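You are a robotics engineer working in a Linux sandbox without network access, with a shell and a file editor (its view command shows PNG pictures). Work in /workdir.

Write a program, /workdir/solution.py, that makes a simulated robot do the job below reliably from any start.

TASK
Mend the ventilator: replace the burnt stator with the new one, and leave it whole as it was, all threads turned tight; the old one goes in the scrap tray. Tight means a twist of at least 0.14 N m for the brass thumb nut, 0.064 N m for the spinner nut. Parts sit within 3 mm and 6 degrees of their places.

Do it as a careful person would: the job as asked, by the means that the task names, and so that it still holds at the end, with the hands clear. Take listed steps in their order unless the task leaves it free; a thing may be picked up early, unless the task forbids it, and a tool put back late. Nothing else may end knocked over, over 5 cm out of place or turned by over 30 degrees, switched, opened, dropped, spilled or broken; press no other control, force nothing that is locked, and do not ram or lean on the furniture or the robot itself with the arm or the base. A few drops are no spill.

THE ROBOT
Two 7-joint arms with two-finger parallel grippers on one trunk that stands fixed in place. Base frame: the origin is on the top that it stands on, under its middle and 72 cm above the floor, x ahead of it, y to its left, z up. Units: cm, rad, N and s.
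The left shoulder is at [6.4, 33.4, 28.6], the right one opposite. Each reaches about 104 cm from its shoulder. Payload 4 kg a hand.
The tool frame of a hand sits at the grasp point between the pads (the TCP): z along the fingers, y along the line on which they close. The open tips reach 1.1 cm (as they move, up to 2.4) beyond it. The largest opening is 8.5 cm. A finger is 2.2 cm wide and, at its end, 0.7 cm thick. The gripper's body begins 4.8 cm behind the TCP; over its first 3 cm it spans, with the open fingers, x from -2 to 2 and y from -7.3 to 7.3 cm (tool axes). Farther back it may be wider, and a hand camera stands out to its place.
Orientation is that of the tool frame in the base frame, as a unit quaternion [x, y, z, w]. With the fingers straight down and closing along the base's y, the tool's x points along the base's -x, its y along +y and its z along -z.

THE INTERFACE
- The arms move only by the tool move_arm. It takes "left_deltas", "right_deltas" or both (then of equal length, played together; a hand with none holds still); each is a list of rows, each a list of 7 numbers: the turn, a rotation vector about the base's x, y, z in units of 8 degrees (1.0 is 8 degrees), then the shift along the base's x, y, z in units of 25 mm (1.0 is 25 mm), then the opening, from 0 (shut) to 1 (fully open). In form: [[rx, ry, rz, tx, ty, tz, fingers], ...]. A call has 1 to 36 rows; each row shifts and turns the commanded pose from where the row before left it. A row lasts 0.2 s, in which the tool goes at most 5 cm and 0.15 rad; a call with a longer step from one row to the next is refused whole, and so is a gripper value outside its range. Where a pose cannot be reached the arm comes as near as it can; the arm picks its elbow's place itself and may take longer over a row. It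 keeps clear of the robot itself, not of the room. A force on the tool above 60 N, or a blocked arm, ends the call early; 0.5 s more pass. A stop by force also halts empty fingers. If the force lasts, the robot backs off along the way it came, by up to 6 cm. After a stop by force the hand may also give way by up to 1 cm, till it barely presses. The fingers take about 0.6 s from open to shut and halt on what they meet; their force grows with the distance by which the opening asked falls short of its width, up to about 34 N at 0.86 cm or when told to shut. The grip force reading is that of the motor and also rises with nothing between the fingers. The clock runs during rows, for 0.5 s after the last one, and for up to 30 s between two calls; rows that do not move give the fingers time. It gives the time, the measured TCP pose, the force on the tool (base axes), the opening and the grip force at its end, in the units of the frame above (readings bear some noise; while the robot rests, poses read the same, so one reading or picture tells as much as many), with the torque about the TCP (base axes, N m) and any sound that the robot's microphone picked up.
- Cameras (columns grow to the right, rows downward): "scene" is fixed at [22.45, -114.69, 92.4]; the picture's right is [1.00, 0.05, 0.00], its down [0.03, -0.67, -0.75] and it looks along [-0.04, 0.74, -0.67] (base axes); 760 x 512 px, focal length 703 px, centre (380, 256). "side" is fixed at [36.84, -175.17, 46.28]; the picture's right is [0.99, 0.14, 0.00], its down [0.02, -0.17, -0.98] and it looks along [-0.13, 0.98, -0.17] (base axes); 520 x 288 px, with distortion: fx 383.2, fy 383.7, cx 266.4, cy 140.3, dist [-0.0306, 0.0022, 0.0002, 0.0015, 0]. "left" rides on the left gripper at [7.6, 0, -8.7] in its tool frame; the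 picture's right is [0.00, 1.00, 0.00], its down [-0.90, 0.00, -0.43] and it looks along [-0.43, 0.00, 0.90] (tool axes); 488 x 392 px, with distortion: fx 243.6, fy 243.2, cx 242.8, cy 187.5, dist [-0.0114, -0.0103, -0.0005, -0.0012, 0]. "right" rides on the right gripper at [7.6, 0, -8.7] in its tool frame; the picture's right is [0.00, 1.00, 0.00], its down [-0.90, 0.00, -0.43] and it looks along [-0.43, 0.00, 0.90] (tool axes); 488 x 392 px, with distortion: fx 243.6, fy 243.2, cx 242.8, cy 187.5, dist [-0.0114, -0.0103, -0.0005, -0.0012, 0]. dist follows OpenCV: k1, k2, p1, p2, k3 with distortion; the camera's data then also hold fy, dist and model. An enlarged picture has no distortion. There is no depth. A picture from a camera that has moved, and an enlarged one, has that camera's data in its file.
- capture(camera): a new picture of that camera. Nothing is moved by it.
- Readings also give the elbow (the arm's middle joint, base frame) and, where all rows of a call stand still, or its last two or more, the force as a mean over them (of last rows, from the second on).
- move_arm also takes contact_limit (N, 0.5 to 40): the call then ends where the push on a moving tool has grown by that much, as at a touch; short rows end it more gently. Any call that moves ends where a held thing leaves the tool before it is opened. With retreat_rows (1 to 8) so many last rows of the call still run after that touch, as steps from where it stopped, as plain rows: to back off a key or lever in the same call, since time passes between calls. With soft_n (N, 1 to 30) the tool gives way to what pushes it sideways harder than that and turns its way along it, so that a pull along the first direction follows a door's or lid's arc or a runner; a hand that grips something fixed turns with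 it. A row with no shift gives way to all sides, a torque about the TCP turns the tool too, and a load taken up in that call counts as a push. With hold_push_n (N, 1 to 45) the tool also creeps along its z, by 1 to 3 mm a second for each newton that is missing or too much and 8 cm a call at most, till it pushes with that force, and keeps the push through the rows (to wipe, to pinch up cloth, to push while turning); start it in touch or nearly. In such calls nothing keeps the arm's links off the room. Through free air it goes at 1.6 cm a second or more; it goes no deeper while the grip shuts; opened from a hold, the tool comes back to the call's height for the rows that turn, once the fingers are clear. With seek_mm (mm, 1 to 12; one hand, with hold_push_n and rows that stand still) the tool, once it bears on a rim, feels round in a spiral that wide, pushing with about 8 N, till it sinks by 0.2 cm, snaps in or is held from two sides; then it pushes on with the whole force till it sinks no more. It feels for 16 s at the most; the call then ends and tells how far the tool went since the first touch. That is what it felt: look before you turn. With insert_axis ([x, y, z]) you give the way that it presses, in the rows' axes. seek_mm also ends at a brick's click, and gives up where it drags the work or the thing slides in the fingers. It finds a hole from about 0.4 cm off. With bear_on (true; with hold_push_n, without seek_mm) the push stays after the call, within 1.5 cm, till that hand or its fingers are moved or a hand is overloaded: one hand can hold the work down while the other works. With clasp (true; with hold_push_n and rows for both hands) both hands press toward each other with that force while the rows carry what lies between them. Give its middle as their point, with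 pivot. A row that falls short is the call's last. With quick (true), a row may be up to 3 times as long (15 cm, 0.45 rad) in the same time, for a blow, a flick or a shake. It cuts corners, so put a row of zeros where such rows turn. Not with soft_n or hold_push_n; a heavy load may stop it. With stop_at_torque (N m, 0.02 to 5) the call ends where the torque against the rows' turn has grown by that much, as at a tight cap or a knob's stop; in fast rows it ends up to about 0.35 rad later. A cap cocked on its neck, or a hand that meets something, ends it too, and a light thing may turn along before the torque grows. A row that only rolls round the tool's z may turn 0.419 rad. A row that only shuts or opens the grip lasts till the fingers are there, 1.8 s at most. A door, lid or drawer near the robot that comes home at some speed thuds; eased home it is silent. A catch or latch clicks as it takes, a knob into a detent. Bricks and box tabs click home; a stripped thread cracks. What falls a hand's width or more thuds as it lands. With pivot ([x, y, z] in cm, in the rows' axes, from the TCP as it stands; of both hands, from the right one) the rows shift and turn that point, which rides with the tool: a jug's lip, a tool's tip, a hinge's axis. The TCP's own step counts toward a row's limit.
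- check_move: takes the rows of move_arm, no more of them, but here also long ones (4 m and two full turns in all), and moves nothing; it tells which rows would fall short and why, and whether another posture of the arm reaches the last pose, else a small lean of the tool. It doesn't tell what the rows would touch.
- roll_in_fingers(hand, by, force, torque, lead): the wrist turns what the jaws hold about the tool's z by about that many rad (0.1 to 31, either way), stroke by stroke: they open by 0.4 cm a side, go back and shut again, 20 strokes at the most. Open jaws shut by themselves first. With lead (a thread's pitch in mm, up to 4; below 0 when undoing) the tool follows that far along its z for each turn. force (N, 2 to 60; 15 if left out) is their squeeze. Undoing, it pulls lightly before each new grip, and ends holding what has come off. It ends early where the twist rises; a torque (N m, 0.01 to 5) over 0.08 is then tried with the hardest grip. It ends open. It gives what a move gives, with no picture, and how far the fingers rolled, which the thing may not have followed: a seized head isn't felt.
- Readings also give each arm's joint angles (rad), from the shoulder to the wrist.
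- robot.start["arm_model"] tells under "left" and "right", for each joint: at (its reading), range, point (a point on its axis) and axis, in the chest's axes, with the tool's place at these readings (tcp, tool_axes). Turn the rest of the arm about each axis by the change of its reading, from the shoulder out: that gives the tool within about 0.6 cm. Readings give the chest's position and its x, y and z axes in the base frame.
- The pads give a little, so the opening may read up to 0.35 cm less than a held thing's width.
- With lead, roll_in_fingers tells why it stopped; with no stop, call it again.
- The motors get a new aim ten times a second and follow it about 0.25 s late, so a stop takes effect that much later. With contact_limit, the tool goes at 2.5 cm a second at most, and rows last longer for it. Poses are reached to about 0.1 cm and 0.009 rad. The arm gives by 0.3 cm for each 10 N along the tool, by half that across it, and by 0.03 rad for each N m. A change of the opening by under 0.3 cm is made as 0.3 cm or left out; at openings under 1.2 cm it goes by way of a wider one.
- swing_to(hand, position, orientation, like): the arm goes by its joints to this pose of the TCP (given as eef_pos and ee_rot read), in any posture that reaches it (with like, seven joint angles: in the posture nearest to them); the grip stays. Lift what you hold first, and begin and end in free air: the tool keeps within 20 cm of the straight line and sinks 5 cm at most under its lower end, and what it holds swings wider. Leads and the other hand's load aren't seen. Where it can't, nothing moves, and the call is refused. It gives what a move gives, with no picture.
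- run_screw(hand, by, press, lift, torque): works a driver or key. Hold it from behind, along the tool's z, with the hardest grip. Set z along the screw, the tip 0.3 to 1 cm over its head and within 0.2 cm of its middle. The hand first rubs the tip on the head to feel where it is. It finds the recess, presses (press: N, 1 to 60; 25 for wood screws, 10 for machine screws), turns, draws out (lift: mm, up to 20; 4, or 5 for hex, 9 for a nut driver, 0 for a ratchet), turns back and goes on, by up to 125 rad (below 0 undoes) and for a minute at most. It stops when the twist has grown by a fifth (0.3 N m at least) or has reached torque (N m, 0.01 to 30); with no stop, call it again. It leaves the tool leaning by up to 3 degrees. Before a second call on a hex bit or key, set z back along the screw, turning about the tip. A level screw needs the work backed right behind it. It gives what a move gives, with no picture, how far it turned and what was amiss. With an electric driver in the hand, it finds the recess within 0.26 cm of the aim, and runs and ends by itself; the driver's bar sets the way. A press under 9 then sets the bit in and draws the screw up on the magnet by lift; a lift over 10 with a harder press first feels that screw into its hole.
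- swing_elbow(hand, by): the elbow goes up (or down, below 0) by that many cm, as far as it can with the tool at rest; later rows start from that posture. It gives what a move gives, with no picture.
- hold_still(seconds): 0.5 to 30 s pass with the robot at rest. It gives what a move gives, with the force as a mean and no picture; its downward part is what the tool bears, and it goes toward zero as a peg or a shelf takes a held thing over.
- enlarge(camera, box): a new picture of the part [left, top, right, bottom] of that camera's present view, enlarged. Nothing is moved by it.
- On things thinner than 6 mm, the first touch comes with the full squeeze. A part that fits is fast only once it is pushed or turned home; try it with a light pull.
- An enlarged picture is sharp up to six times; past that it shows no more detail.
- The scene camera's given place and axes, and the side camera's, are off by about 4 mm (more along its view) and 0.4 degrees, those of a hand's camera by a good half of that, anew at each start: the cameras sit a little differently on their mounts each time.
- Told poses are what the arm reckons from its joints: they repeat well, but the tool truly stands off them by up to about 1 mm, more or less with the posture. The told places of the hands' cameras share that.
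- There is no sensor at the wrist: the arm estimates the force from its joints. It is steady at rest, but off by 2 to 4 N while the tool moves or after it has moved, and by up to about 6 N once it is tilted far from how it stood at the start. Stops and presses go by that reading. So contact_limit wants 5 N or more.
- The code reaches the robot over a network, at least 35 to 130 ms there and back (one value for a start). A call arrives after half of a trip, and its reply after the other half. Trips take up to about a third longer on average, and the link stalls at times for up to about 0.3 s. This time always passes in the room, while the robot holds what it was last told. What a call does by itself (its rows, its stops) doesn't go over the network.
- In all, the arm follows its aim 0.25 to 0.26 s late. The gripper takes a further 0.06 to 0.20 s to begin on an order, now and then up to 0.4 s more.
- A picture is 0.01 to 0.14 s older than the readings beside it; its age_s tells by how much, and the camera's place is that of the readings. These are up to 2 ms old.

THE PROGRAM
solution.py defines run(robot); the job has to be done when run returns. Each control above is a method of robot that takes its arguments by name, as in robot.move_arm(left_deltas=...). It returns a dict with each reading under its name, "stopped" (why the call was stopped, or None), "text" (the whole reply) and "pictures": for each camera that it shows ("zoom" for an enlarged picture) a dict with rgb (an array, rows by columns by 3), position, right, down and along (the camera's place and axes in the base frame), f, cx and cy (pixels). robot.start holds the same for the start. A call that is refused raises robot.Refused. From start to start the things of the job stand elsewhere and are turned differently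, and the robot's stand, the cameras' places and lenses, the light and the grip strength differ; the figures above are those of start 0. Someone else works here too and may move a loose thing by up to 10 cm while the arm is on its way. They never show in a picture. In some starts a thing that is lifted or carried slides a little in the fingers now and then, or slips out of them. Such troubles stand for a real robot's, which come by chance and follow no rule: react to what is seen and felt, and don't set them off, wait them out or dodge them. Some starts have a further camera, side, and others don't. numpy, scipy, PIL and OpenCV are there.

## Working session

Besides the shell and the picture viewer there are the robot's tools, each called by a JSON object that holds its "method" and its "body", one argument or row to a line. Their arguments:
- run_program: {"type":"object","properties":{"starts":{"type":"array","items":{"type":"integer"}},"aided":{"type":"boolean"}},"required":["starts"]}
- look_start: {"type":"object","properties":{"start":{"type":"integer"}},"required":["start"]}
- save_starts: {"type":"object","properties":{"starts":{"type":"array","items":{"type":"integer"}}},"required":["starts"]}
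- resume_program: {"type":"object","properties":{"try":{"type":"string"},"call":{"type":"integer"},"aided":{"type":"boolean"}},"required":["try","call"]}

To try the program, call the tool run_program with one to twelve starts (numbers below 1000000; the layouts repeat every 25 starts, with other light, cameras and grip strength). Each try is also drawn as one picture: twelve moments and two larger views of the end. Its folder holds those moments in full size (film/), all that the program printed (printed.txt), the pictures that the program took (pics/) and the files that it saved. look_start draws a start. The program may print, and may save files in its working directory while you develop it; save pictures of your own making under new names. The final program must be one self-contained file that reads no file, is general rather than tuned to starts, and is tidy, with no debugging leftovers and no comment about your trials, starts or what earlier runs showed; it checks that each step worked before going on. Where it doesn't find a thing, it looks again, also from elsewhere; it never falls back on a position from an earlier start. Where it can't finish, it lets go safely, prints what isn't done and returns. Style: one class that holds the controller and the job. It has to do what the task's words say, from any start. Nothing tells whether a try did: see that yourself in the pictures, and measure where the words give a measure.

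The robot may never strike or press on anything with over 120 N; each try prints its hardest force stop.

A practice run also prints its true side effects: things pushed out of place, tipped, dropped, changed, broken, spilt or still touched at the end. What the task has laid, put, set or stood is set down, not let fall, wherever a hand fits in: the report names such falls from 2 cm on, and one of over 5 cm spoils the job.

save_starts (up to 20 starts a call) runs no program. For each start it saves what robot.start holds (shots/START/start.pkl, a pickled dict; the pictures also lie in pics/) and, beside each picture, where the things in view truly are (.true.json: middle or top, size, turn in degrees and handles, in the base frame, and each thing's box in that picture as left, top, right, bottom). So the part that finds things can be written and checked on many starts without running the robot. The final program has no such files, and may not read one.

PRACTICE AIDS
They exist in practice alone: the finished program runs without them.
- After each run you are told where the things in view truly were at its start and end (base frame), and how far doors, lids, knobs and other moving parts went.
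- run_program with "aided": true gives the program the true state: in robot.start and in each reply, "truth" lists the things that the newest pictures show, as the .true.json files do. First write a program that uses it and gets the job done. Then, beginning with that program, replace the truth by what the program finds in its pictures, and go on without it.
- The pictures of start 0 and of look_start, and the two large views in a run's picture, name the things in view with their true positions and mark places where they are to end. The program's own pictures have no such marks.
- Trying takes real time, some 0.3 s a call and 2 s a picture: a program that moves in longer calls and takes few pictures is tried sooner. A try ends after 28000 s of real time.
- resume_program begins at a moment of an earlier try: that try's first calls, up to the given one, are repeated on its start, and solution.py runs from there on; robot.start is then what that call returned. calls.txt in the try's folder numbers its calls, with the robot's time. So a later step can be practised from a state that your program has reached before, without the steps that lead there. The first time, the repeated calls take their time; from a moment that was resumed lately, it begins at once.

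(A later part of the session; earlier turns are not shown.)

```bash
cd /workdir && sed -n 1330,1660p solution.py
```

```text
        if not self.inspect(hand, name):
            if name in self.built or not self.sight(self.snap(hand), name):
                self.lose(name)
            return False
        turned = self.wrap(self.yaw(self.things[name]) - self.yaw(expected))
        if np.linalg.norm(self.things[name][0] - expected[0]) > 0.9 or abs(turned) > 8:
            return False
        return self.close_in(hand, self.grip_pose(name, self.things[name][0], yaw + turned, lean))

    def take(self, name, hand, lean, yaw):
        """Grip a part and lift it clear. Returns whether the hand has it."""
        arm, width = self.arm[hand], self.part(name).width
        if not self.reach_for(name, hand, lean, yaw):
            return False
        if not self.pinch(hand, width):
            self.lose(name)
            return False
        thing = self.things.pop(name)
        place, turn = self.compose(self.invert(self.pose(hand)), thing)
        arm.held = SimpleNamespace(name=name, width=width, lean=lean, pose=(place * [1, 0, 1], turn),
                                   twist=self.hand_yaw(hand) - self.yaw(thing))
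        if name in self.built:
            self.built.remove(name)
            if name == "impeller":
                self.seats[name] = self.seats[name][0], thing[1] @ self.spin(0.55 * self.KEY_PLAY)
            fit = self.STUD_TOP + 0.3 if self.kind(name) in ("stator", "nut") else self.SHAFT_TOP + 0.3
            self.shift(hand, self.UP * (fit - thing[0][2]), stride=0.35)
            self.shift(hand, self.UP * (self.headroom(name) - fit), stride=1.5)
        else:
            self.shift(hand, self.UP * 4.0, stride=1.0)
        return True

    def carrying(self, hand, place, yaw):
        """The tool pose that holds the part upright at a place, with about this tool yaw."""
        held = self.arm[hand].held
        return self.compose((place, self.spin(yaw - held.twist)), self.invert(held.pose))

    def held_height(self, hand):
        return self.compose(self.pose(hand), self.arm[hand].held.pose)[0][2]

    def let_go(self, hand, height):
        """Open the fingers round a part that stands at this height, back away and see that it stays."""
        held = self.arm[hand].held
        self.release(hand)
        self.things[held.name][0][2] = height
        self.grip(hand, self.opening(held.width))
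        self.glide(hand, self.backed(self.arm[hand].aim), stride=1.5)
        if held.name in self.lost or not self.inspect(hand, held.name):
            self.lose(held.name)

    def set_down(self, hand, place, yaw):
        """Lower the held part onto a free place. Returns False, still holding it, if something is in the way."""
        arm = self.arm[hand]
        name, hover = arm.held.name, self.carrying(hand, place + 4.5 * self.UP, yaw)
        if np.linalg.norm(hover[0] - arm.aim[0]) > 1.0 or np.abs(hover[1] - arm.aim[1]).max() > 0.1:
            self.travel(hand, hover)
        if name in self.lost or not self.inspect_held(hand):
            self.lose(name)
        leeway = 2.2 if name in self.lost else 0.9
        self.glide(hand, self.carrying(hand, place + 3.5 * self.UP, yaw), stride=1.0, contact_limit=9)
        for _ in range(2):
            self.glide(hand, self.carrying(hand, place - 0.6 * leeway * self.UP, yaw), stride=0.4, contact_limit=6)
            if self.held_height(hand) < place[2] + leeway:
                self.let_go(hand, place[2])
                return True
            self.shift(hand, 0.5 * self.UP)
        self.shift(hand, 4.0 * self.UP, stride=1.5)
        return False

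    def put_aside(self, hand, landing=None):
        """Stand the held part on the bench."""
        arm = self.arm[hand]
        name = arm.held.name
        for _ in range(4):
            landing = landing or self.landing(name, hand, arm.held.lean, self.hand_yaw(hand))
            if landing is None:
                break
            if self.set_down(hand, *landing):
                return
            self.columns = np.vstack([self.columns, (*landing[0][:2], 2.0 + self.part(name).radius, 4.5)])
            landing = None
        raise RuntimeError("there is no free place for the %s" % name)

    def insert(self, hand, yaw):
        """Lower the held part onto its seat, feeling round for the holes; if it does not go home, it stays in the hand."""
        arm = self.arm[hand]
        name, seat = arm.held.name, self.entry(arm.held.name)
        over = np.r_[seat[:2], self.headroom(name)]
        self.travel(hand, self.carrying(hand, over, yaw))
        if not self.inspect_held(hand):
            return
        height = {"stator": self.STUD_TOP - 0.6, "nut": self.STUD_TOP + 0.4}.get(self.kind(name), self.SHAFT_TOP + 0.4)
        self.glide(hand, self.carrying(hand, over, yaw), stride=1.0)
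        for count, (offset, turn) in enumerate(self.probes(name)):
            if count % 4 == 1 and not self.inspect_held(hand):
                break
            pose = self.carrying(hand, np.r_[seat[:2], height] + offset, yaw + turn)
            self.glide(hand, pose, stride=1.0, contact_limit=12)
            self.settle(hand, pose)
            self.shift(hand, self.UP * (seat[2] - 0.35 - height), stride=0.3, contact_limit=6)
            if self.held_height(hand) < seat[2] + 0.22:
                self.built.add(name)
                self.let_go(hand, seat[2])
                return
            height = self.held_height(hand) + 0.35
            self.shift(hand, 0.35 * self.UP)
        else:
            if name == "impeller":
                self.seats[name] = self.seats[name][0], self.seats[name][1] @ self.spin(120.0)
        self.shift(hand, self.UP * (over[2] - height), stride=0.5)

    def entry(self, name):
        """Where a part comes to rest when it is lowered onto its seat; a nut rests on its thread's start."""
        thread = self.THREADS.get(self.kind(name))
        return self.seats[name][0] + self.UP * (thread.turns * thread.pitch if thread else 0.0)

    def probes(self, name):
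        """Small shifts and turns to try, one after the other, while a part does not go down."""
        turns = {"shell": (1.5, -1.5), "stator": (1.5, -1.5), "impeller": (20, -20, 45, -45)}.get(self.kind(name), ())
        ring = [(0.13 * self.heading(angle), 0.0) for angle in (0, 180, 60, 240, 120, 300)]
        return [(np.zeros(3), turn) for turn in (0.0, 0.0, *turns)] + ring

    # ------------------------------------------------------------------ fallen parts

    def examine(self, name, point):
        """Look closely at a point from several sides and book a lost part that lies there. Returns whether it does."""
        part, looks = self.part(name), self.looks(name)
        hand, poses = self.vantage(point, 15.0 + part.radius, 4)
        views = [self.zoom(hand, point, max(looks.field, 0.8 * part.radius) + 0.5) for _ in self.tour(hand, poses)]
        shares = [self.share(view, name, (point - looks.level * self.UP, np.eye(3))) for view in views]
        least = max(shares, default=0.0) * (0.3 if part.radius > 2.0 else 0.5)
        views = [view for view, share in zip(views, shares) if share > max(0.1, least)]
        if len(views) < 2:
            return False
        pose, agreement = self.fit_freely(views, self.kind(name), point)
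        others = [self.middle(other, self.things[other]) for other in set(self.seats) & set(self.things) - set(self.lost)]
        sure = max(looks.sure, 0.35) + 0.03 * (len(views) == 2)
        if (agreement < sure or np.mean([self.share(view, name, pose) for view in views]) < 0.25
                or np.linalg.norm(others - self.middle(name, pose), axis=1).min() < 1.6):
            return False
        if name == "new stator" and self.lacing(views, pose) < 0:
            pose = self.compose(pose, (part.height * self.UP, np.diag([1.0, -1.0, -1.0])))
        if self.tilt(pose) < 25.0:
            square = part.period in (90, 180)
            turn = self.spin(self.yaw(pose)) if square else self.seats[name][1]
            place = self.middle(name, pose) - self.UP * part.height / 2
            upright, as_upright = self.fit(views, self.kind(name), (place, turn), (0.5, 0.5, 0.9, 6 * square))
            if as_upright > 0.92 * agreement:
                pose = upright
                if name == "impeller":
                    pose = pose[0], self.spin(self.blade_yaw(views, pose[0], self.yaw(self.things[name])))
        self.things[name] = pose
        if self.tilt(pose) < 0.1 and self.stands_well(name):
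            self.lost.remove(name)
        return True

    def stands_well(self, name):
        """Whether an upright part is home on its seat or stands free on the bench; if so, its height is put right."""
        place, seat = self.things[name][0], self.seats[name][0]
        seated = np.linalg.norm((place - seat)[:2]) < 0.6
        height = np.clip(place[2], seat[2], self.entry(name)[2]) if seated else self.support(place)
        if abs(place[2] - height) > 0.55:
            return False
        place[2] = height
        if seated:
            self.built.add(name)
            self.fast |= {name} & {"spinner", *self.STUDS}
        return seated or name == "burnt stator" and self.in_tray(name) or height == 0.0 and self.graspable(name)

    def rescues(self, name):
        """Grips for a part that lies anyhow, the best first, each with the lean that then rights it most and the tilt left."""
        pose, yaws, found = self.things[name], np.arange(0, 360, 6.0), []
        # Across its faces, a large part is taken near its rim and carried as it lies.
        middle, rim = self.middle(name, pose), max(self.part(name).radius - 2.8, 0.0)
        floor = max(self.support(middle), middle[2] - self.depth(name, self.tilt(pose))) + 0.12
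        for (level, width, sides, slant), lean in product(self.HOLDS[self.kind(name)], range(-60, 46, 15)):
            turns, slope = self.tool(yaws, lean), abs(np.sin(np.radians(lean)))
            lines = np.array([self.heading(side) for side in sides] or [self.UP]) @ pose[1].T
            askew = np.degrees(np.arccos(np.minimum(np.abs(turns[:, :, 1] @ lines.T).max(1), 1.0)))
            axis = pose[1][:, 2] @ turns
            righting = np.degrees(np.arctan2(-axis[:, 0], -axis[:, 2])) if sides else np.full(len(yaws), lean * bool(rim))
            # A part that cannot be righted in one go is laid on its side.
            final = np.clip(righting - 90.0 * np.sign(righting) * (np.abs(righting) > 95.0), -50.0, 45.0)
            left = np.abs(righting - final) if sides else np.full(len(yaws), 90.0)
            beyond = 0.45 - 1.1 * np.abs(np.sin(np.radians(righting))) * (slant < 90) - rim * (not sides)
            tips = pose[0] + level * pose[1][:, 2] + beyond[:, None] * turns[:, :, 2]
            # A pad that would touch the floor is slid up along its edge, and then raised.
            lack = np.maximum(floor + 1.1 * slope - tips[:, 2], 0)[:, None]
            slide = np.minimum(lack / slope, 0.8) if lean else 0.0
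            places = (tips + slide * np.sign(turns[:, 2:, 0]) * turns[:, :, 0] + (lack - slide * slope) * self.UP
                      - self.tip(width) * turns[:, :, 2])
            cost = (left / 12 + askew / 3 + abs(lean) / 40 + np.abs(final) / 60
                    + 3.0 * ((left > 95.0) | (not sides)) + 5.0 * (beyond < 0.05))
            index = np.flatnonzero((askew < (16.0 if sides else 24.0)) & (np.abs(righting) <= slant))
            for hand in self.HANDS:
                grips, gap = (places[index], turns[index]), self.opening(width)
                ease = np.minimum(self.ease(hand, *grips, gap, {name}, margin=-0.6), self.ease(hand, *self.backed(grips), gap))
                found += [SimpleNamespace(rating=rating - cost[i], hand=hand, pose=(places[i], turns[i]), yaw=yaws[i],
                                          width=width, lean=final[i], left=left[i])
                          for i, rating in zip(index, ease) if np.isfinite(rating)]
        return sorted(found, key=lambda grip: -grip.rating)

    def plan_rescue(self, name):
        """The best grip for a part that lies anyhow, with the part's pose in the righted hand and a landing; or None."""
        tried = set()
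        for grip in self.rescues(name):
            way = grip.hand, round(grip.lean / 20)
            if way in tried or not self.attainable(grip.hand, grip.pose, self.opening(grip.width)):
                continue
            tried.add(way)
            righted = self.compose((np.zeros(3), self.tool(0.0, grip.lean)), self.compose(self.invert(grip.pose), self.things[name]))

            def onward(places, yaws, toward=self.bearing(righted[1][:, 2])):
                return np.any([self.grip_ease(name, hand, lean, places, yaws + toward + 180.0 * (lean < 0)) > -2.5
                               for hand in self.HANDS for lean in (45, -45)], axis=0)

            if landing := self.landing(name, grip.hand, grip.lean, grip.yaw, onward if grip.left > 25.0 else None):
                return grip, righted, landing
        return None

    def stand_up(self, name, grip, righted, landing):
        """Take a part from where it lies, turn it upright as far as the hand can, and set it on a free place."""
        hand, arm, lean = grip.hand, self.arm[grip.hand], np.radians(grip.lean)
        self.rest(self.other(hand))
        self.travel(hand, self.backed(grip.pose), self.opening(grip.width))
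        if not (self.close_in(hand, grip.pose, 0.6) and self.pinch(hand, grip.width, 0.4)):
            arm.barred.append(grip.pose)
            return
        pose, foot = self.things.pop(name), self.middle(name, righted)
        foot[2] = min(foot[2] - self.depth(name, grip.left), -self.tip(grip.width) * np.cos(lean) - 1.1 * abs(np.sin(lean)))
        arm.held = SimpleNamespace(name=name, width=grip.width, lean=grip.lean, twist=0.0,
                                   pose=self.compose((np.zeros(3), self.tool(0.0, grip.lean).T), (foot, np.eye(3))))
        middle, rise = self.middle(name, pose), 5.0
        if np.linalg.norm((middle - self.things["base"][0])[:2]) < 3.0 + self.part(name).radius:
            rise = max(rise, min(self.CLEAR - middle[2] + self.depth(name, self.tilt(pose)), 13.0))
        if self.shift(hand, rise * self.UP, stride=0.4, contact_limit=25):
            self.put_aside(hand, landing)
        else:
            arm.barred.append(grip.pose)
            self.glide(hand, grip.pose, stride=0.4, contact_limit=9)
            self.let_go(hand, 0.0)

    def plan_nudge(self, name):
        """A hand, a pose and a shift with which its finger tips push a part out into the open; None if there are none."""
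        middle, radius = self.middle(name, self.things[name]), self.part(name).radius
        yaws, leans = np.array(list(product(range(0, 360, 20), range(-60, 46, 15)))).T
        turns, plans = np.array([self.tool(*angles) for angles in zip(yaws, leans)]), []
        lifts = np.outer(self.support(middle) + 0.25 + 1.1 * np.abs(np.sin(np.radians(leans))), self.UP)
        places = middle * [1, 1, 0] + lifts - self.tip(self.NUDGE_GAP) * turns[:, :, 2]
        for angle, aside, hand in product(range(0, 360, 15), (0.0, -0.8, 0.8), self.HANDS):
            ahead = self.heading(angle)
            path = middle + np.outer(np.arange(7.0), ahead)
            room, inside = self.distances(path, {name}), self.within_edges(path)
            if room.min() < min(room[0], radius) - 0.4 or inside.min() < min(inside[0], 6.0) - 0.4:
                continue
            starts = places - (radius + 1.6) * ahead + aside * self.heading(angle + 90)
            ease = self.ease(hand, starts, turns, self.NUDGE_GAP, margin=-0.6) - abs(aside) + np.minimum(3.0 * turns[:, :, 2] @ ahead, 0)
            shifts = [self.backed((0.0, turns))[0]] + [length * ahead for length in range(1, 7)]
            for length, shift in enumerate(shifts):
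                usable = np.isfinite(ease)
                ease[usable] += self.ease(hand, (starts + shift)[usable], turns[usable], self.NUDGE_GAP, {name}, margin=-0.6) / 7
                best = np.argmax(ease)
                if length in (4, 6) and np.isfinite(ease[best]):
                    grips = np.isfinite(self.ease(hand, places + shift - ahead / 2, turns, self.opening(2 * radius), {name})).sum()
                    plans.append((ease[best] + 2.0 * np.sqrt(grips), hand, (starts[best], turns[best]), shift))
        for _, hand, start, shift in sorted(plans, key=lambda plan: -plan[0]):
            if self.attainable(hand, start, self.NUDGE_GAP):
                return hand, start, shift
        return None

    def nudge(self, hand, start, shift):
        """Push a part along with the finger tips."""
        self.rest(self.other(hand))
        self.travel(hand, self.backed(start), self.NUDGE_GAP)
        self.arm[hand].barred.append(start)
        if self.close_in(hand, start, 0.4):
            self.shift(hand, shift, stride=0.3, contact_limit=12)
            self.glide(hand, start, self.backed(start), stride=1.0)

    def regain(self, name):
        """Find a lost part and, unless it stands well, stand it on the bench; a part that is in the way is moved first."""
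        self.free_blades()
        covered = name == "spinner" and "impeller" in self.built
        if not covered:
            self.search(name)
        elif not self.look_round(name, self.things[name][0] * [1, 1, 0]):
            return self.park("impeller")
        if name not in self.lost:
            return None
        if plan := self.plan_rescue(name):
            return self.stand_up(name, *plan)
        loose = self.loose() - {name} | ({"impeller"} if covered else set())
        room = {other: np.linalg.norm((self.things[other][0] - self.things[name][0])[:2]) - self.part(other).radius for other in loose}
        if min(room.values(), default=np.inf) < 7.0:
            return self.park(min(room, key=room.get))
        if plan := self.plan_nudge(name):
            return self.nudge(*plan)
        raise RuntimeError("no hand can get at the %s" % name)

    # ------------------------------------------------------------------ threads

    def stroke(self, name):
        """The widest and easiest stroke with which the worker can turn a nut: its middle yaw, lean and rolls."""
        yaws, rated = self.yaw(self.seats[name]) + np.arange(0, 360, 6.0), []
        for lean in (0, 3, -3, 6, -6):
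            middles = self.grip_ease(name, self.worker, lean, self.things[name][0], yaws, True)
            for (yaw, ease), half in product(zip(yaws, middles), range(int(self.THREADS[self.kind(name)].sweep / 2), 23, -6)):
                if np.isfinite(ease) and (name == "spinner" or abs(self.wrap(yaw - yaws[0], 180)) + half < 49):
                    rolls = np.linspace(-half, half, 1 + int(np.ceil(half / 12)))
                    rated.append((ease + half / 8 - abs(lean) / 4, SimpleNamespace(name=name, yaw=yaw, lean=lean, rolls=rolls)))
        for _, stroke in sorted(rated, key=lambda item: -item[0]):
            poses = self.on_nut(stroke, stroke.rolls)
            wrist = self.postures(self.worker, *poses)[0][:, 6]
            ease = self.ease(self.worker, *poses, self.part(name).width + 0.8, self.motor())
            if np.isfinite(ease).all() and np.abs(wrist).max() < 2.85 and np.ptp(wrist) < 3.0:
                return stroke
        raise RuntimeError("no hand can turn the %s" % name)

    def on_nut(self, stroke, roll=0.0):
        """The tool pose on a nut at a point of a stroke; an array of rolls gives arrays."""
        place, turn = self.grip_pose(stroke.name, self.things[stroke.name][0], stroke.yaw, stroke.lean)
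        return place + np.zeros(np.shape(roll) + (3,)), turn @ self.spin(-roll)

    def bar_blades(self, stroke):
        """Put the helper's shut fingers between two blades, so that the rotor cannot turn. Returns whether they are there."""
        fan, hand = self.things["base"][0], self.helper
        turning = self.postures(self.worker, *self.on_nut(stroke, stroke.rolls))[0]
        rival = self.spheres(self.worker, turning, self.opening(self.part("spinner").width))
        poses = []
        for gap, skew, lean in product((0, 120, 240), (0, -15, 15, -30, 30), (50, 40, 60)):
            side = self.yaw(self.things["impeller"]) + self.BLADE_GAP + gap
```

```bash
cd /workdir && sed -n 1660,1961p solution.py
```

```text
            side = self.yaw(self.things["impeller"]) + self.BLADE_GAP + gap
            turn = self.tool(side + skew, lean)
            poses.append((fan + 7.2 * self.heading(side) + 10.3 * self.UP - self.tip(0) * turn[:, 2], turn, abs(skew) / 60))
        places, turns, skews = map(np.array, zip(*poses))
        ease = self.ease(hand, places, turns, 0.0, self.motor(), rival) - skews
        if not np.isfinite(ease).any():
            raise RuntimeError("no hand can hold the impeller")
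        pose = places[np.argmax(ease)], turns[np.argmax(ease)]
        try:
            self.travel(hand, (pose[0] + 4.0 * self.UP - 4.0 * pose[1][:, 2], pose[1]), 0.0)
        except self.Blocked:
            self.arm[hand].barred.append(pose)
            return False
        if self.glide(hand, pose, stride=0.5, contact_limit=9):
            return True
        self.free_blades()
        return False

    def free_blades(self):
        """Take the helper's fingers out from between the blades, if they are there."""
        arm = self.arm[self.helper]
        if arm.gap == 0.0:
            self.shift(self.helper, 4.0 * self.UP - 4.0 * arm.aim[1][:, 2], stride=1.0)
            self.rest(self.helper)

    def start_turning(self, name):
        """Set the worker's open fingers round a nut on its thread. Returns the stroke, or None if they did not get there."""
        stroke = self.stroke(name)
        if self.reach_for(name, self.worker, stroke.lean, stroke.yaw):
            if name != "spinner" or self.bar_blades(stroke):
                return stroke
            self.glide(self.worker, self.backed(self.on_nut(stroke)), stride=1.5)
        return None

    def stop_turning(self, stroke):
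        """Take the hands off a nut."""
        self.free_blades()
        self.glide(self.worker, self.on_nut(stroke), gap=self.part(stroke.name).width + 0.8)
        self.glide(self.worker, self.backed(self.on_nut(stroke)), stride=1.5)

    def engaged(self, name):
        """By how many turns a nut is on its thread."""
        return (self.entry(name)[2] - self.things[name][0][2]) / self.THREADS[self.kind(name)].pitch

    def wind(self, stroke, turns, squeeze):
        """Turn a nut stroke by stroke, following its thread; turns above zero undo it. Returns False if the hand is stopped."""
        name, rolls = stroke.name, stroke.rolls * np.sign(turns)
        width, place = self.part(name).width, self.things[name][0]
        self.glide(self.worker, self.on_nut(stroke, rolls[0]), gap=width + 0.7)
        for _ in range(int(np.ceil(abs(turns) * 360 / (np.ptp(stroke.rolls) - 3.0)))):
            steps = [(*self.on_nut(stroke, roll), width - squeeze) for roll in rolls]
            steps.append((*steps[-1][:2], width + 0.7))
            rise = self.THREADS[self.kind(name)].pitch * (rolls[-1] - rolls[0]) / 360
            place[2] = np.clip(place[2] + rise, self.seats[name][0][2], self.entry(name)[2])
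            if not self.play(self.worker, steps + [(*self.on_nut(stroke, roll), width + 0.7) for roll in rolls[-2::-1]]):
                self.grip(self.worker, width + 0.7)
                return False
        return True

    def comes_off(self, stroke):
        """Try a nut with a light pull and leave it where it was."""
        hand, width = self.worker, self.part(stroke.name).width
        self.glide(hand, self.on_nut(stroke), gap=width + 0.7)
        self.grip(hand, width - 1.0)
        free = self.shift(hand, 0.6 * self.UP, stride=0.1, contact_limit=6)
        missing = self.now[hand + "_finger_gap"] < width - 0.6
        if not missing:
            self.glide(hand, self.on_nut(stroke), stride=0.2)
        self.grip(hand, width + 0.7)
        return free or missing

    def undo(self, name):
        """Unscrew a nut until it yields to a light pull."""
        if stroke := self.start_turning(name):
            for extra in (0.3, 0.7, 1.5, 3.0):
                if not self.wind(stroke, self.engaged(name) + extra, 0.6):
                    break
                if self.comes_off(stroke):
                    self.fast.discard(name)
                    break
            self.stop_turning(stroke)

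    def tighten(self, stroke):
        """Turn a nut until the twist has risen. Returns whether it is tight."""
        hand, name = self.worker, stroke.name
        for _ in range(14):
            self.glide(hand, self.on_nut(stroke, stroke.rolls[-1] - 3.0), gap=self.part(name).width + 0.7)
            self.now = self.robot.roll_in_fingers(hand=hand, by=float(np.radians(min(86.0, np.ptp(stroke.rolls) - 6.0))),
                                                  force=15.0, torque=self.THREADS[self.kind(name)].twist)
            self.arm[hand].aim, self.arm[hand].gap = self.pose(hand), self.now[hand + "_finger_gap"]
            if "torque asked for" in (self.now["stopped"] or ""):
                self.things[name][0][2] = self.seats[name][0][2]
                return not self.comes_off(stroke)
        return False

    def centre_impeller(self, stroke):
        """Tightening leaves the shaft at one end of its play in the hub: turn it to the middle, and both to where they stood."""
        hand, width, roll = self.worker, self.part("spinner").width, stroke.rolls[0]

        def blades():
            sector = self.hand_yaw(hand) + np.array([-60.0, 60.0])
            return self.blade_yaw([self.snap(hand)], self.seats["impeller"][0], self.blades_at_first, sector)

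        def turn(by):
            end = np.clip(roll + by, stroke.rolls[0], min(stroke.rolls[0] + 3 * self.KEY_PLAY, stroke.rolls[-1]))
            self.glide(hand, self.on_nut(stroke, end))
            return end

        self.glide(hand, self.on_nut(stroke, roll), gap=width + 0.7)
        self.grip(hand, width - 0.6)
        centred = blades() - roll - self.KEY_PLAY
        for _ in range(5):
            missing = self.wrap(blades() - roll - centred, 120)
            if missing < 1.5:
                break
            roll = turn(missing)
        roll = turn(-10.0)
        self.free_blades()
        self.glide(hand, self.on_nut(stroke, max(roll + self.blades_at_first - blades(), stroke.rolls[0] - 12.0)))
        self.grip(hand, width + 0.7)

    def screw_on(self, name):
        """Run a nut down its thread and tighten it; one that does not get tight is taken off for a new start."""
        if stroke := self.start_turning(name):
            self.fast.add(name)
            turns = self.THREADS[self.kind(name)].turns - (0.5 if name == "spinner" else 0.0)
            wound = self.wind(stroke, min(self.engaged(name) - turns, 0.0), 0.4)
            if wound and self.tighten(stroke):
                self.tight.add(name)
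                if name == "spinner":
                    self.centre_impeller(stroke)
            self.stop_turning(stroke)
            if wound and name not in self.tight:
                self.undo(name)
                if name in self.built - self.fast:
                    self.park(name)

    # ------------------------------------------------------------------ the job

    def park(self, name, onward=None):
        """Take a part off the motor, or from where it stands, and stand it on a free place."""
        self.reserved.pop(name, None)
        if name not in self.built and (name in self.lost or not self.graspable(name)):
            self.lose(name)
            return
        plan = self.plan_parking(name, onward)
        name, (grip, landing) = (name, plan) if plan else self.make_room(name, onward)
        if self.take(name, *grip):
            self.put_aside(grip[0], landing)

    def loose(self):
        """The parts that wait on the bench."""
        return {"new stator", *self.STACK} & set(self.things) - self.built

    def make_room(self, name, onward):
        """Another part whose place is needed for this one, and the plan for moving it away."""
        for other in sorted(self.loose() - {name}, key=lambda other: (self.part(other).radius, other)):
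            pose = self.things.pop(other)
            plan = self.plan_parking(name, onward)
            self.things[other] = pose
            if plan:
                self.reserved[name] = plan[1][0]
                if plan := self.plan_parking(other):
                    return other, plan
                del self.reserved[name]
        raise RuntimeError("no hand can move the %s to a free place" % name)

    def in_tray(self, name):
        return np.abs(self.compose(self.invert(self.things["tray"]), self.things[name])[0]).max() < 2.8

    def scrap(self, name):
        """Stand a part in the tray."""
        self.search("tray")
        place, turn = self.things["tray"]
        plan = self.plan_carry(name, (place + self.UP * self.TRAY_FLOOR, turn), self.ways(name, name in self.built), False)
        if plan is None:
            self.scrapped = self.in_tray(name)
            if not self.scrapped:
                self.park(name)
        elif self.take(name, *plan[0]):
            hand, (goal, yaw) = plan[0][0], plan[1]
            self.travel(hand, self.carrying(hand, goal + 4.5 * self.UP, yaw))
            view = self.snap(hand)
            there = self.tray_as_booked(view) or self.sight(view, "tray") and np.linalg.norm(self.things["tray"][0] - place) < 1.0
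            self.scrapped = there and self.set_down(hand, goal, yaw) and self.in_tray(name) and name not in self.lost

    def install(self, name):
        """Fetch a part from the bench and seat it on the motor."""
        plan = self.plan_carry(name, self.seats[name], self.ways(name), True)
        if plan is None:
            self.park(name, self.onward(name))
            return
        (hand, lean, yaw), (place, end_yaw) = plan
        self.rest(self.other(hand))
        self.travel(hand, self.backed(self.grip_pose(name, place, end_yaw, lean)), self.opening(self.part(name).width))
        self.inspect_seat(hand, name)
        if self.take(name, hand, lean, yaw):
            missing = self.yaw(self.seats[name]) - end_yaw + self.arm[hand].held.twist
            self.insert(hand, end_yaw + self.wrap(missing, self.part(name).period))

    def next_step(self):
        """The step that is due, as a method and its argument; None when the job is done."""
        for hand, arm in self.arm.items():
            if arm.held:
                return self.put_aside, hand
        if self.lost:
            return self.regain, self.lost[-1]
        for name in reversed(self.STACK):
            if name in self.built and "burnt stator" in self.built:
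                return self.undo if name in self.fast else self.park, name
        if not self.scrapped:
            return self.scrap, "burnt stator"
        for name in ("new stator", *self.STACK):
            if name not in self.built:
                return self.install, name
            if self.kind(name) in self.THREADS and name not in self.tight:
                return self.screw_on, name
        return None

    def unbar(self):
        """Forget which poses the arms have failed to reach. Returns whether there were any."""
        barred = any(arm.barred for arm in self.arm.values())
        for arm in self.arm.values():
            arm.barred.clear()
        return barred

    def withdraw(self):
        """Take the empty hands out to their sides."""
        self.free_blades()
        for hand in sorted(self.HANDS, key=lambda hand: self.arm[hand].aim[0][2], reverse=True):
            if not self.arm[hand].held:
                self.rest(hand)

    def attempt(self, step, argument):
        """Take a step; where only poses that failed before are left for it, the arms start afresh from their sides."""
        try:
            step(argument)
        except RuntimeError:
            if not self.unbar():
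                raise
            self.withdraw()

    def mend(self):
        """The whole job; a step that has not worked is due again."""
        self.survey()
        for name in ("impeller", "shell"):
            if plan := self.plan_parking(name):
                self.reserved[name] = plan[1][0]
        visits = Counter()
        while step := self.next_step():
            stage = frozenset(self.built), len(self.fast), len(self.tight), self.scrapped
            if not visits[stage]:
                self.unbar()
            visits[stage] += 1
            if visits[stage] > 20:
                raise RuntimeError("the step %s (%s) fails again and again" % (step[0].__name__, step[1]))
            with suppress(self.Slipped, self.Blocked):
                self.attempt(*step)
        self.withdraw()

    def left_to_do(self):
        """What is not done yet, in words."""
        rebuilt = self.built if "new stator" in self.built else set()
        steps = [] if self.scrapped else ["put the burnt stator in the tray"]
        for name in ("new stator", *self.STACK):
            if name not in rebuilt:
                steps.append("fit the " + name)
            if self.kind(name) in self.THREADS and name not in self.tight:
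                steps.append("tighten the " + name)
        return steps

    def empty(self, hand):
        """Set down what a hand holds: on a free place or, failing that, on whatever lies under it."""
        if self.arm[hand].held:
            with suppress(Exception):
                self.put_aside(hand)
        if self.arm[hand].held:
            self.shift(hand, -self.held_height(hand) * self.UP, stride=0.4, contact_limit=6)
            self.release(hand)

    def give_up(self, reason):
        """Let go, take the hands away and say what is left to do."""
        steps = self.left_to_do()
        for hand in (self.helper, self.worker):
            try:
                self.empty(hand)
                self.free_blades()
                if self.arm[hand].aim[0][2] < 24.0:
                    self.grip(hand, min(self.FULL_GAP, self.now[hand + "_finger_gap"] + 1.0))
                    self.shift(hand, 8.0 * self.UP, stride=1.0, contact_limit=15)
                self.rest(hand)
            except Exception as trouble:
                steps.append("take the %s hand away (%s)" % (hand, trouble))
        print("Stopped: %s. Still to do: %s." % (reason, ", ".join(steps) or "nothing"))


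def run(robot):
    mender = Mender(robot)
    try:
        mender.mend()
    except Exception as trouble:
        mender.give_up(trouble)
```

{"method": "run_program", "body": {
  "starts": [124,125,126,127,128,129,130,131,132,133,134,135]
}}

```text
start 124: the program ran to its end; ended at 1705 s after 1082 calls; force stops 0; side effects: none; picture: runs/051_start124/film.png
truly, at the start (base frame, cm): rear motor shell middle [19.2, 25.0, 5.0], turned 90.0 degrees; new stator middle [4.3, 10.7, 2.2], turned 82.0 degrees; cage rotor middle [19.2, 25.0, 7.6], turned 90.0 degrees; front motor shell middle [19.2, 25.0, 7.0], turned 90.0 degrees; fan impeller middle [19.6, 25.5, 12.1], turned 90.0 degrees; dust collar middle [19.2, 25.0, 9.5], turned 90.0 degrees; brass thumb nut middle [22.2, 22.0, 8.3], turned 90.0 degrees; brass thumb nut middle [16.3, 27.9, 8.3], turned 90.0 degrees; spinner nut middle [19.2, 25.0, 15.0], turned 90.0 degrees; burnt stator middle [19.2, 25.0, 4.3], turned 90.0 degrees; scrap tray top [20.7, 54.0, 0.4], turned -90.0 degrees; scrap tray middle [20.7, 54.0, 1.3], turned 90.0 degrees
truly, at the end (base frame, cm): rear motor shell middle [19.2, 25.0, 5.0], turned 89.0 degrees; new stator middle [19.1, 24.9, 4.3], turned 89.0 degrees; cage rotor middle [19.1, 25.0, 7.6], turned 92.0 degrees; front motor shell middle [19.1, 25.0, 7.0], turned 89.0 degrees; fan impeller middle [19.5, 25.5, 12.1], turned 87.0 degrees; brass thumb nut middle [22.1, 22.0, 8.3], turned -174.0 degrees; brass thumb nut middle [16.3, 28.0, 8.3], turned 62.0 degrees; spinner nut middle [19.1, 25.0, 15.0], turned -164.0 degrees; burnt stator middle [20.5, 54.2, 2.6], turned 90.0 degrees; scrap tray top [20.7, 54.0, 0.4], turned -90.0 degrees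; scrap tray middle [20.7, 54.0, 1.3], turned 90.0 degrees

start 125: the program ran to its end; ended at 1741 s after 1025 calls; force stops 0; side effects: none; picture: runs/051_start125/film.png
truly, at the start (base frame, cm): rear motor shell middle [19.2, -25.0, 5.0], turned 90.0 degrees; new stator middle [6.7, -45.2, 2.2], turned 171.0 degrees; cage rotor middle [19.2, -25.0, 7.6], turned 90.0 degrees; front motor shell middle [19.2, -25.0, 7.0], turned 90.0 degrees; fan impeller middle [19.6, -24.5, 12.1], turned 90.0 degrees; dust collar middle [19.2, -25.0, 9.5], turned 90.0 degrees; brass thumb nut middle [22.1, -27.9, 8.3], turned 90.0 degrees; brass thumb nut middle [16.3, -22.1, 8.3], turned 90.0 degrees; spinner nut middle [19.2, -25.0, 15.0], turned 90.0 degrees; burnt stator middle [19.2, -25.0, 4.3], turned 90.0 degrees; scrap tray top [20.7, 4.0, 0.4], turned -90.0 degrees
truly, at the end (base frame, cm): rear motor shell middle [19.2, -25.0, 5.0], turned 90.0 degrees; new stator middle [19.1, -25.0, 4.3], turned -90.0 degrees; cage rotor middle [19.2, -25.0, 7.6], turned 91.0 degrees; front motor shell middle [19.2, -25.0, 7.0], turned 91.0 degrees; fan impeller middle [19.6, -24.5, 12.1], turned 92.0 degrees; dust collar middle [19.2, -25.0, 9.5], turned 91.0 degrees; brass thumb nut middle [22.1, -27.9, 8.3], turned -84.0 degrees; brass thumb nut middle [16.2, -22.1, 8.3], turned -177.0 degrees; spinner nut middle [19.2, -25.0, 15.0], turned -26.0 degrees; burnt stator middle [20.7, 4.1, 2.6], turned 90.0 degrees; scrap tray top [20.7, 4.0, 0.4], turned -90.0 degrees

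start 126: the program ran to its end; ended at 1556 s after 962 calls; force stops 0; side effects: none; picture: runs/051_start126/film.png
truly, at the start (base frame, cm): rear motor shell middle [14.2, -10.0, 5.0], turned 90.0 degrees; new stator middle [5.0, -21.4, 2.2], turned 107.0 degrees; front motor shell middle [14.2, -10.0, 7.0], turned 90.0 degrees; fan impeller middle [14.6, -9.5, 12.1], turned 90.0 degrees; dust collar middle [14.2, -10.0, 9.5], turned 90.0 degrees; brass thumb nut middle [17.1, -12.9, 8.3], turned 90.0 degrees; brass thumb nut middle [11.3, -7.1, 8.3], turned 90.0 degrees; spinner nut middle [14.2, -10.0, 15.0], turned 90.0 degrees; burnt stator middle [14.2, -10.0, 4.3], turned 90.0 degrees; scrap tray top [15.7, 19.0, 0.4], turned -90.0 degrees
truly, at the end (base frame, cm): rear motor shell middle [14.2, -10.0, 5.0], turned 90.0 degrees; new stator middle [14.1, -10.0, 4.3], turned 90.0 degrees; cage rotor middle [14.2, -10.1, 7.6], turned 88.0 degrees; front motor shell middle [14.2, -10.0, 7.0], turned 90.0 degrees; fan impeller middle [14.6, -9.5, 12.1], turned 87.0 degrees; dust collar middle [14.2, -10.0, 9.5], turned 94.0 degrees; brass thumb nut middle [17.1, -13.0, 8.3], turned -117.0 degrees; brass thumb nut middle [11.2, -7.1, 8.3], turned -116.0 degrees; spinner nut middle [14.2, -10.1, 15.0], turned -112.0 degrees; burnt stator middle [15.7, 19.1, 2.6], turned 90.0 degrees; scrap tray top [15.7, 19.0, 0.4], turned -90.0 degrees

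start 127: the program ran to its end; ended at 1493 s after 927 calls; force stops 0; side effects: none; picture: runs/051_start127/film.png
truly, at the start (base frame, cm): rear motor shell middle [19.2, -15.0, 5.0], turned 90.0 degrees; new stator middle [17.6, -30.2, 2.2], turned -14.0 degrees; front motor shell middle [19.2, -15.0, 7.0], turned 90.0 degrees; fan impeller middle [19.6, -14.5, 12.1], turned 90.0 degrees; dust collar middle [19.2, -15.0, 9.5], turned 90.0 degrees; brass thumb nut middle [22.1, -17.9, 8.3], turned 90.0 degrees; brass thumb nut middle [16.3, -12.1, 8.3], turned 90.0 degrees; spinner nut middle [19.2, -15.0, 15.0], turned 90.0 degrees; burnt stator middle [19.2, -15.0, 4.3], turned 90.0 degrees; scrap tray top [20.7, 14.0, 0.4], turned -90.0 degrees
truly, at the end (base frame, cm): rear motor shell middle [19.2, -15.0, 5.0], turned 90.0 degrees; new stator middle [19.2, -14.9, 4.3], turned 0.0 degrees; cage rotor middle [19.1, -15.0, 7.6], turned 88.0 degrees; front motor shell middle [19.2, -15.0, 7.0], turned 90.0 degrees; fan impeller middle [19.5, -14.4, 12.1], turned 88.0 degrees; dust collar middle [19.2, -14.9, 9.5], turned 90.0 degrees; brass thumb nut middle [22.1, -17.9, 8.3], turned -92.0 degrees; brass thumb nut middle [16.2, -12.0, 8.3], turned -127.0 degrees; spinner nut middle [19.1, -15.0, 15.0], turned -75.0 degrees; burnt stator middle [20.7, 14.0, 2.6], turned 90.0 degrees; scrap tray top [20.7, 14.0, 0.4], turned -90.0 degrees

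start 128: the program ran to its end; ended at 1616 s after 982 calls; force stops 0; side effects: none; picture: runs/051_start128/film.png
truly, at the start (base frame, cm): rear motor shell middle [19.2, 25.0, 5.0], turned 90.0 degrees; new stator middle [1.8, 12.5, 2.2], turned 166.0 degrees; front motor shell middle [19.2, 25.0, 7.0], turned 90.0 degrees; fan impeller middle [19.6, 25.5, 12.1], turned 90.0 degrees; dust collar middle [19.2, 25.0, 9.5], turned 90.0 degrees; brass thumb nut middle [22.1, 22.1, 8.3], turned 90.0 degrees; brass thumb nut middle [16.3, 27.9, 8.3], turned 90.0 degrees; spinner nut middle [19.2, 25.0, 15.0], turned 90.0 degrees; burnt stator middle [19.2, 25.0, 4.3], turned 90.0 degrees; scrap tray top [20.7, 54.0, 0.4], turned -90.0 degrees
truly, at the end (base frame, cm): rear motor shell middle [19.2, 25.0, 5.0], turned 90.0 degrees; new stator middle [19.2, 24.9, 4.3], turned -180.0 degrees; cage rotor middle [19.1, 25.0, 7.6], turned 92.0 degrees; front motor shell middle [19.1, 24.9, 7.0], turned 90.0 degrees; fan impeller middle [19.5, 25.4, 12.1], turned 87.0 degrees; dust collar middle [19.1, 24.9, 9.5], turned 32.0 degrees; brass thumb nut middle [22.1, 22.0, 8.3], turned -114.0 degrees; brass thumb nut middle [16.2, 27.9, 8.3], turned 68.0 degrees; spinner nut middle [19.1, 25.0, 15.0], turned -100.0 degrees; burnt stator middle [20.5, 54.1, 2.6], turned 90.0 degrees; scrap tray top [20.7, 54.0, 0.4], turned -90.0 degrees; scrap tray middle [20.7, 54.0, 1.3], turned 90.0 degrees

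start 129: the program ran to its end; ended at 1606 s after 963 calls; force stops 0; side effects: none; picture: runs/051_start129/film.png
truly, at the start (base frame, cm): rear motor shell middle [14.2, -10.0, 5.0], turned 90.0 degrees; new stator middle [-2.8, -12.8, 2.2], turned 62.0 degrees; front motor shell middle [14.2, -10.0, 7.0], turned 90.0 degrees; fan impeller middle [14.6, -9.5, 12.1], turned 90.0 degrees; dust collar middle [14.2, -10.0, 9.5], turned 90.0 degrees; brass thumb nut middle [17.1, -12.9, 8.3], turned 90.0 degrees; brass thumb nut middle [11.3, -7.1, 8.3], turned 90.0 degrees; spinner nut middle [14.2, -10.0, 15.0], turned 90.0 degrees; burnt stator middle [14.2, -10.0, 4.3], turned 90.0 degrees; scrap tray top [15.7, 19.0, 0.4], turned -90.0 degrees
truly, at the end (base frame, cm): rear motor shell middle [14.2, -9.9, 5.0], turned 90.0 degrees; new stator middle [14.3, -9.9, 4.3], turned 90.0 degrees; front motor shell middle [14.2, -9.9, 7.0], turned 90.0 degrees; fan impeller middle [14.6, -9.4, 12.1], turned 88.0 degrees; dust collar middle [14.2, -9.9, 9.5], turned 104.0 degrees; brass thumb nut middle [17.2, -12.9, 8.3], turned -151.0 degrees; brass thumb nut middle [11.3, -7.0, 8.3], turned -163.0 degrees; spinner nut middle [14.2, -10.0, 15.0], turned -117.0 degrees; burnt stator middle [15.8, 19.1, 2.6], turned 90.0 degrees; scrap tray top [15.7, 19.0, 0.4], turned -90.0 degrees

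start 130: the program ran to its end; ended at 1532 s after 938 calls; force stops 0; side effects: none; picture: runs/051_start130/film.png
truly, at the start (base frame, cm): rear motor shell middle [19.2, -25.0, 5.0], turned 90.0 degrees; new stator middle [18.1, -44.1, 2.2], turned -130.0 degrees; front motor shell middle [19.2, -25.0, 7.0], turned 90.0 degrees; fan impeller middle [19.6, -24.5, 12.1], turned 90.0 degrees; dust collar middle [19.2, -25.0, 9.5], turned 90.0 degrees; brass thumb nut middle [22.1, -27.9, 8.3], turned 90.0 degrees; brass thumb nut middle [16.3, -22.1, 8.3], turned 90.0 degrees; spinner nut middle [19.2, -25.0, 15.0], turned 90.0 degrees; burnt stator middle [19.2, -25.0, 4.3], turned 90.0 degrees; scrap tray top [20.7, 4.0, 0.4], turned -90.0 degrees
truly, at the end (base frame, cm): rear motor shell middle [19.2, -25.0, 5.0], turned 90.0 degrees; new stator middle [19.1, -24.9, 4.3], turned -90.0 degrees; cage rotor middle [19.1, -25.0, 7.6], turned 91.0 degrees; front motor shell middle [19.2, -24.9, 7.0], turned 90.0 degrees; fan impeller middle [19.5, -24.4, 12.1], turned 92.0 degrees; dust collar middle [19.2, -24.9, 9.5], turned 90.0 degrees; brass thumb nut middle [22.2, -27.9, 8.3], turned -119.0 degrees; brass thumb nut middle [16.2, -22.0, 8.3], turned -148.0 degrees; spinner nut middle [19.1, -25.0, 15.0], turned -86.0 degrees; burnt stator middle [20.4, 4.2, 2.6], turned 90.0 degrees; scrap tray top [20.7, 4.0, 0.4], turned -90.0 degrees

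start 131: the program ran to its end; ended at 1549 s after 900 calls; force stops 0; side effects: none; picture: runs/051_start131/film.png
truly, at the start (base frame, cm): rear motor shell middle [19.2, 25.0, 5.0], turned 90.0 degrees; new stator middle [17.4, 8.5, 2.2], turned 115.0 degrees; cage rotor middle [19.2, 25.0, 7.6], turned 90.0 degrees; front motor shell middle [19.2, 25.0, 7.0], turned 90.0 degrees; fan impeller middle [19.6, 25.5, 12.1], turned 90.0 degrees; dust collar middle [19.2, 25.0, 9.5], turned 90.0 degrees; brass thumb nut middle [22.2, 22.0, 8.3], turned 90.0 degrees; brass thumb nut middle [16.3, 27.9, 8.3], turned 90.0 degrees; spinner nut middle [19.2, 25.0, 15.0], turned 90.0 degrees; burnt stator middle [19.2, 25.0, 4.3], turned 90.0 degrees; scrap tray top [20.7, 54.0, 0.4], turned -90.0 degrees; scrap tray middle [20.7, 54.0, 1.3], turned 90.0 degrees
truly, at the end (base frame, cm): rear motor shell middle [19.2, 25.0, 5.0], turned 90.0 degrees; new stator middle [19.2, 24.9, 4.3], turned 91.0 degrees; cage rotor middle [19.2, 24.9, 7.6], turned 93.0 degrees; front motor shell middle [19.2, 24.9, 7.0], turned 91.0 degrees; fan impeller middle [19.6, 25.4, 12.1], turned 87.0 degrees; dust collar middle [19.2, 24.9, 9.5], turned 62.0 degrees; brass thumb nut middle [22.2, 22.0, 8.3], turned -129.0 degrees; brass thumb nut middle [16.3, 27.9, 8.3], turned -81.0 degrees; spinner nut middle [19.2, 24.9, 15.0], turned -70.0 degrees; burnt stator middle [20.6, 53.9, 2.6], turned 90.0 degrees; scrap tray top [20.7, 54.0, 0.4], turned -90.0 degrees; scrap tray middle [20.7, 54.0, 1.3], turned 90.0 degrees

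start 132: the program ran to its end; ended at 1503 s after 930 calls; force stops 0; side effects: none; picture: runs/051_start132/film.png
truly, at the start (base frame, cm): rear motor shell middle [14.2, -10.0, 5.0], turned 90.0 degrees; new stator middle [2.8, -21.0, 2.2], turned 103.0 degrees; front motor shell middle [14.2, -10.0, 7.0], turned 90.0 degrees; fan impeller middle [14.6, -9.5, 12.1], turned 90.0 degrees; dust collar middle [14.2, -10.0, 9.5], turned 90.0 degrees; brass thumb nut middle [17.1, -13.0, 8.3], turned 90.0 degrees; brass thumb nut middle [11.2, -7.1, 8.3], turned 90.0 degrees; spinner nut middle [14.2, -10.0, 15.0], turned 90.0 degrees; burnt stator middle [14.2, -10.0, 4.3], turned 90.0 degrees; scrap tray top [15.7, 19.0, 0.4], turned -90.0 degrees
truly, at the end (base frame, cm): rear motor shell middle [14.2, -10.0, 5.0], turned 90.0 degrees; new stator middle [14.1, -10.0, 4.3], turned 90.0 degrees; cage rotor middle [14.2, -10.0, 7.6], turned 86.0 degrees; front motor shell middle [14.2, -10.0, 7.0], turned 90.0 degrees; fan impeller middle [14.6, -9.5, 12.1], turned 86.0 degrees; dust collar middle [14.2, -10.0, 9.5], turned 90.0 degrees; brass thumb nut middle [17.1, -13.0, 8.3], turned -118.0 degrees; brass thumb nut middle [11.2, -7.1, 8.3], turned -103.0 degrees; spinner nut middle [14.2, -10.0, 15.0], turned -109.0 degrees; burnt stator middle [15.7, 19.1, 2.6], turned 90.0 degrees; scrap tray top [15.7, 19.0, 0.4], turned -90.0 degrees

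start 133: the program ran to its end; ended at 1649 s after 972 calls; force stops 0; side effects: none; picture: runs/051_start133/film.png
truly, at the start (base frame, cm): rear motor shell middle [14.2, -10.0, 5.0], turned 90.0 degrees; new stator middle [18.9, -30.2, 2.2], turned 135.0 degrees; cage rotor middle [14.2, -10.0, 7.6], turned 90.0 degrees; front motor shell middle [14.2, -10.0, 7.0], turned 90.0 degrees; fan impeller middle [14.6, -9.5, 12.1], turned 90.0 degrees; dust collar middle [14.2, -10.0, 9.5], turned 90.0 degrees; brass thumb nut middle [17.1, -12.9, 8.3], turned 90.0 degrees; brass thumb nut middle [11.3, -7.1, 8.3], turned 90.0 degrees; spinner nut middle [14.2, -10.0, 15.0], turned 90.0 degrees; burnt stator middle [14.2, -10.0, 4.3], turned 90.0 degrees; scrap tray top [15.7, 19.0, 0.4], turned -90.0 degrees
truly, at the end (base frame, cm): rear motor shell middle [14.2, -10.0, 5.0], turned 90.0 degrees; new stator middle [14.2, -10.0, 4.3], turned 90.0 degrees; cage rotor middle [14.2, -10.0, 7.6], turned 87.0 degrees; front motor shell middle [14.2, -10.0, 7.0], turned 90.0 degrees; fan impeller middle [14.6, -9.5, 12.1], turned 88.0 degrees; dust collar middle [14.2, -10.0, 9.5], turned 98.0 degrees; brass thumb nut middle [17.1, -12.9, 8.3], turned -121.0 degrees; brass thumb nut middle [11.3, -7.0, 8.3], turned -64.0 degrees; spinner nut middle [14.2, -10.0, 15.0], turned -43.0 degrees; burnt stator middle [15.8, 19.0, 2.6], turned 90.0 degrees; scrap tray top [15.7, 19.0, 0.4], turned -90.0 degrees

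start 134: the program ran to its end; ended at 1608 s after 982 calls; force stops 0; side effects: none; picture: runs/051_start134/film.png
truly, at the start (base frame, cm): rear motor shell middle [9.2, -15.0, 5.0], turned 90.0 degrees; new stator middle [-6.2, -40.8, 2.2], turned 127.0 degrees; front motor shell middle [9.2, -15.0, 7.0], turned 90.0 degrees; fan impeller middle [9.6, -14.5, 12.1], turned 90.0 degrees; dust collar middle [9.2, -15.0, 9.5], turned 90.0 degrees; brass thumb nut middle [12.1, -18.0, 8.3], turned 90.0 degrees; brass thumb nut middle [6.2, -12.1, 8.3], turned 90.0 degrees; spinner nut middle [9.2, -15.0, 15.0], turned 90.0 degrees; burnt stator middle [9.2, -15.0, 4.3], turned 90.0 degrees; scrap tray top [10.7, 14.0, 0.4], turned -90.0 degrees
truly, at the end (base frame, cm): rear motor shell middle [9.2, -15.1, 5.0], turned 90.0 degrees; new stator middle [9.1, -15.0, 4.3], turned -180.0 degrees; cage rotor middle [9.2, -15.1, 7.6], turned 89.0 degrees; front motor shell middle [9.2, -15.0, 7.0], turned 90.0 degrees; fan impeller middle [9.6, -14.6, 12.1], turned 88.0 degrees; dust collar middle [9.2, -15.0, 9.5], turned 90.0 degrees; brass thumb nut middle [12.1, -18.0, 8.3], turned -116.0 degrees; brass thumb nut middle [6.2, -12.1, 8.3], turned -106.0 degrees; spinner nut middle [9.2, -15.1, 15.0], turned -61.0 degrees; burnt stator middle [10.5, 14.1, 2.6], turned 90.0 degrees; scrap tray top [10.7, 14.0, 0.4], turned -90.0 degrees

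start 135: the program ran to its end; ended at 1606 s after 934 calls; force stops 0; side effects: none; picture: runs/051_start135/film.png
truly, at the start (base frame, cm): rear motor shell middle [19.2, -15.0, 5.0], turned 90.0 degrees; new stator middle [10.3, -43.9, 2.2], turned 155.0 degrees; front motor shell middle [19.2, -15.0, 7.0], turned 90.0 degrees; fan impeller middle [19.6, -14.5, 12.1], turned 90.0 degrees; dust collar middle [19.2, -15.0, 9.5], turned 90.0 degrees; brass thumb nut middle [22.1, -18.0, 8.3], turned 90.0 degrees; brass thumb nut middle [16.2, -12.1, 8.3], turned 90.0 degrees; spinner nut middle [19.2, -15.0, 15.0], turned 90.0 degrees; burnt stator middle [19.2, -15.0, 4.3], turned 90.0 degrees; scrap tray top [20.7, 14.0, 0.4], turned -90.0 degrees
truly, at the end (base frame, cm): rear motor shell middle [19.2, -15.0, 5.0], turned 90.0 degrees; new stator middle [19.2, -14.9, 4.3], turned 180.0 degrees; cage rotor middle [19.2, -14.9, 7.6], turned 88.0 degrees; front motor shell middle [19.3, -14.9, 7.0], turned 90.0 degrees; fan impeller middle [19.6, -14.4, 12.1], turned 88.0 degrees; dust collar middle [19.3, -14.9, 9.5], turned 88.0 degrees; brass thumb nut middle [22.2, -17.9, 8.3], turned -110.0 degrees; brass thumb nut middle [16.3, -12.0, 8.3], turned -109.0 degrees; spinner nut middle [19.2, -14.9, 15.0], turned -78.0 degrees; burnt stator middle [20.8, 14.0, 2.6], turned 90.0 degrees; scrap tray top [20.7, 14.0, 0.4], turned -90.0 degrees
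```

```bash
cd /workdir && for s in 124 125 126 127 128 129 130 131 132 133 134 135; do d=runs/051_start$s; echo "== $s printed: [$(cat $d/printed.txt)]"; done; ls runs/051_start124; head -20 runs/051_start124/calls.txt; grep -n roll_in runs/051_start124/calls.txt | head -20; cat dev/t51.py
```

```text
== 124 printed: []
== 125 printed: []
== 126 printed: []
== 127 printed: []
== 128 printed: []
== 129 printed: []
== 130 printed: []
== 131 printed: []
== 132 printed: []
== 133 printed: []
== 134 printed: []
== 135 printed: []
calls.txt
film
film.png
pics
printed.txt
solution.py
1 0.1 s check_move
2 5.0 s move_arm
3 5.1 s check_move
4 9.0 s move_arm
5 9.8 s swing_elbow
6 9.9 s check_move
7 14.4 s move_arm
8 15.8 s swing_elbow
9 18.4 s swing_to
10 18.5 s check_move
11 20.7 s move_arm
12 21.7 s hold_still
13 21.7 s capture
14 22.9 s hold_still
15 22.9 s enlarge
16 23.3 s check_move
17 25.5 s move_arm
18 26.5 s hold_still
19 26.6 s capture
20 26.7 s check_move
782:782 1249.1 s roll_in_fingers
859:859 1406.9 s roll_in_fingers
1035:1035 1630.1 s roll_in_fingers
1037:1037 1640.2 s roll_in_fingers
1039:1039 1655.1 s roll_in_fingers
import sys,glob,cv2,numpy as np
fs=sorted(glob.glob('/workdir/runs/%s/pics/*zoom*.png'%sys.argv[1])+glob.glob('/workdir/runs/%s/pics/*zoom*.jpg'%sys.argv[1])); ims=[]
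for f in fs:
    i=cv2.resize(cv2.imread(f),(140,112),interpolation=cv2.INTER_AREA); cv2.putText(i,f.split('/')[-1].split('_')[0],(2,11),0,0.4,(255,0,255),1); ims.append(i)
ims+=[ims[0]*0]*(-len(ims)%11)
cv2.imwrite('/workdir/pics/z_%s.png'%sys.argv[1],np.vstack([np.hstack(ims[k:k+11]) for k in range(0,len(ims),11)]))
```

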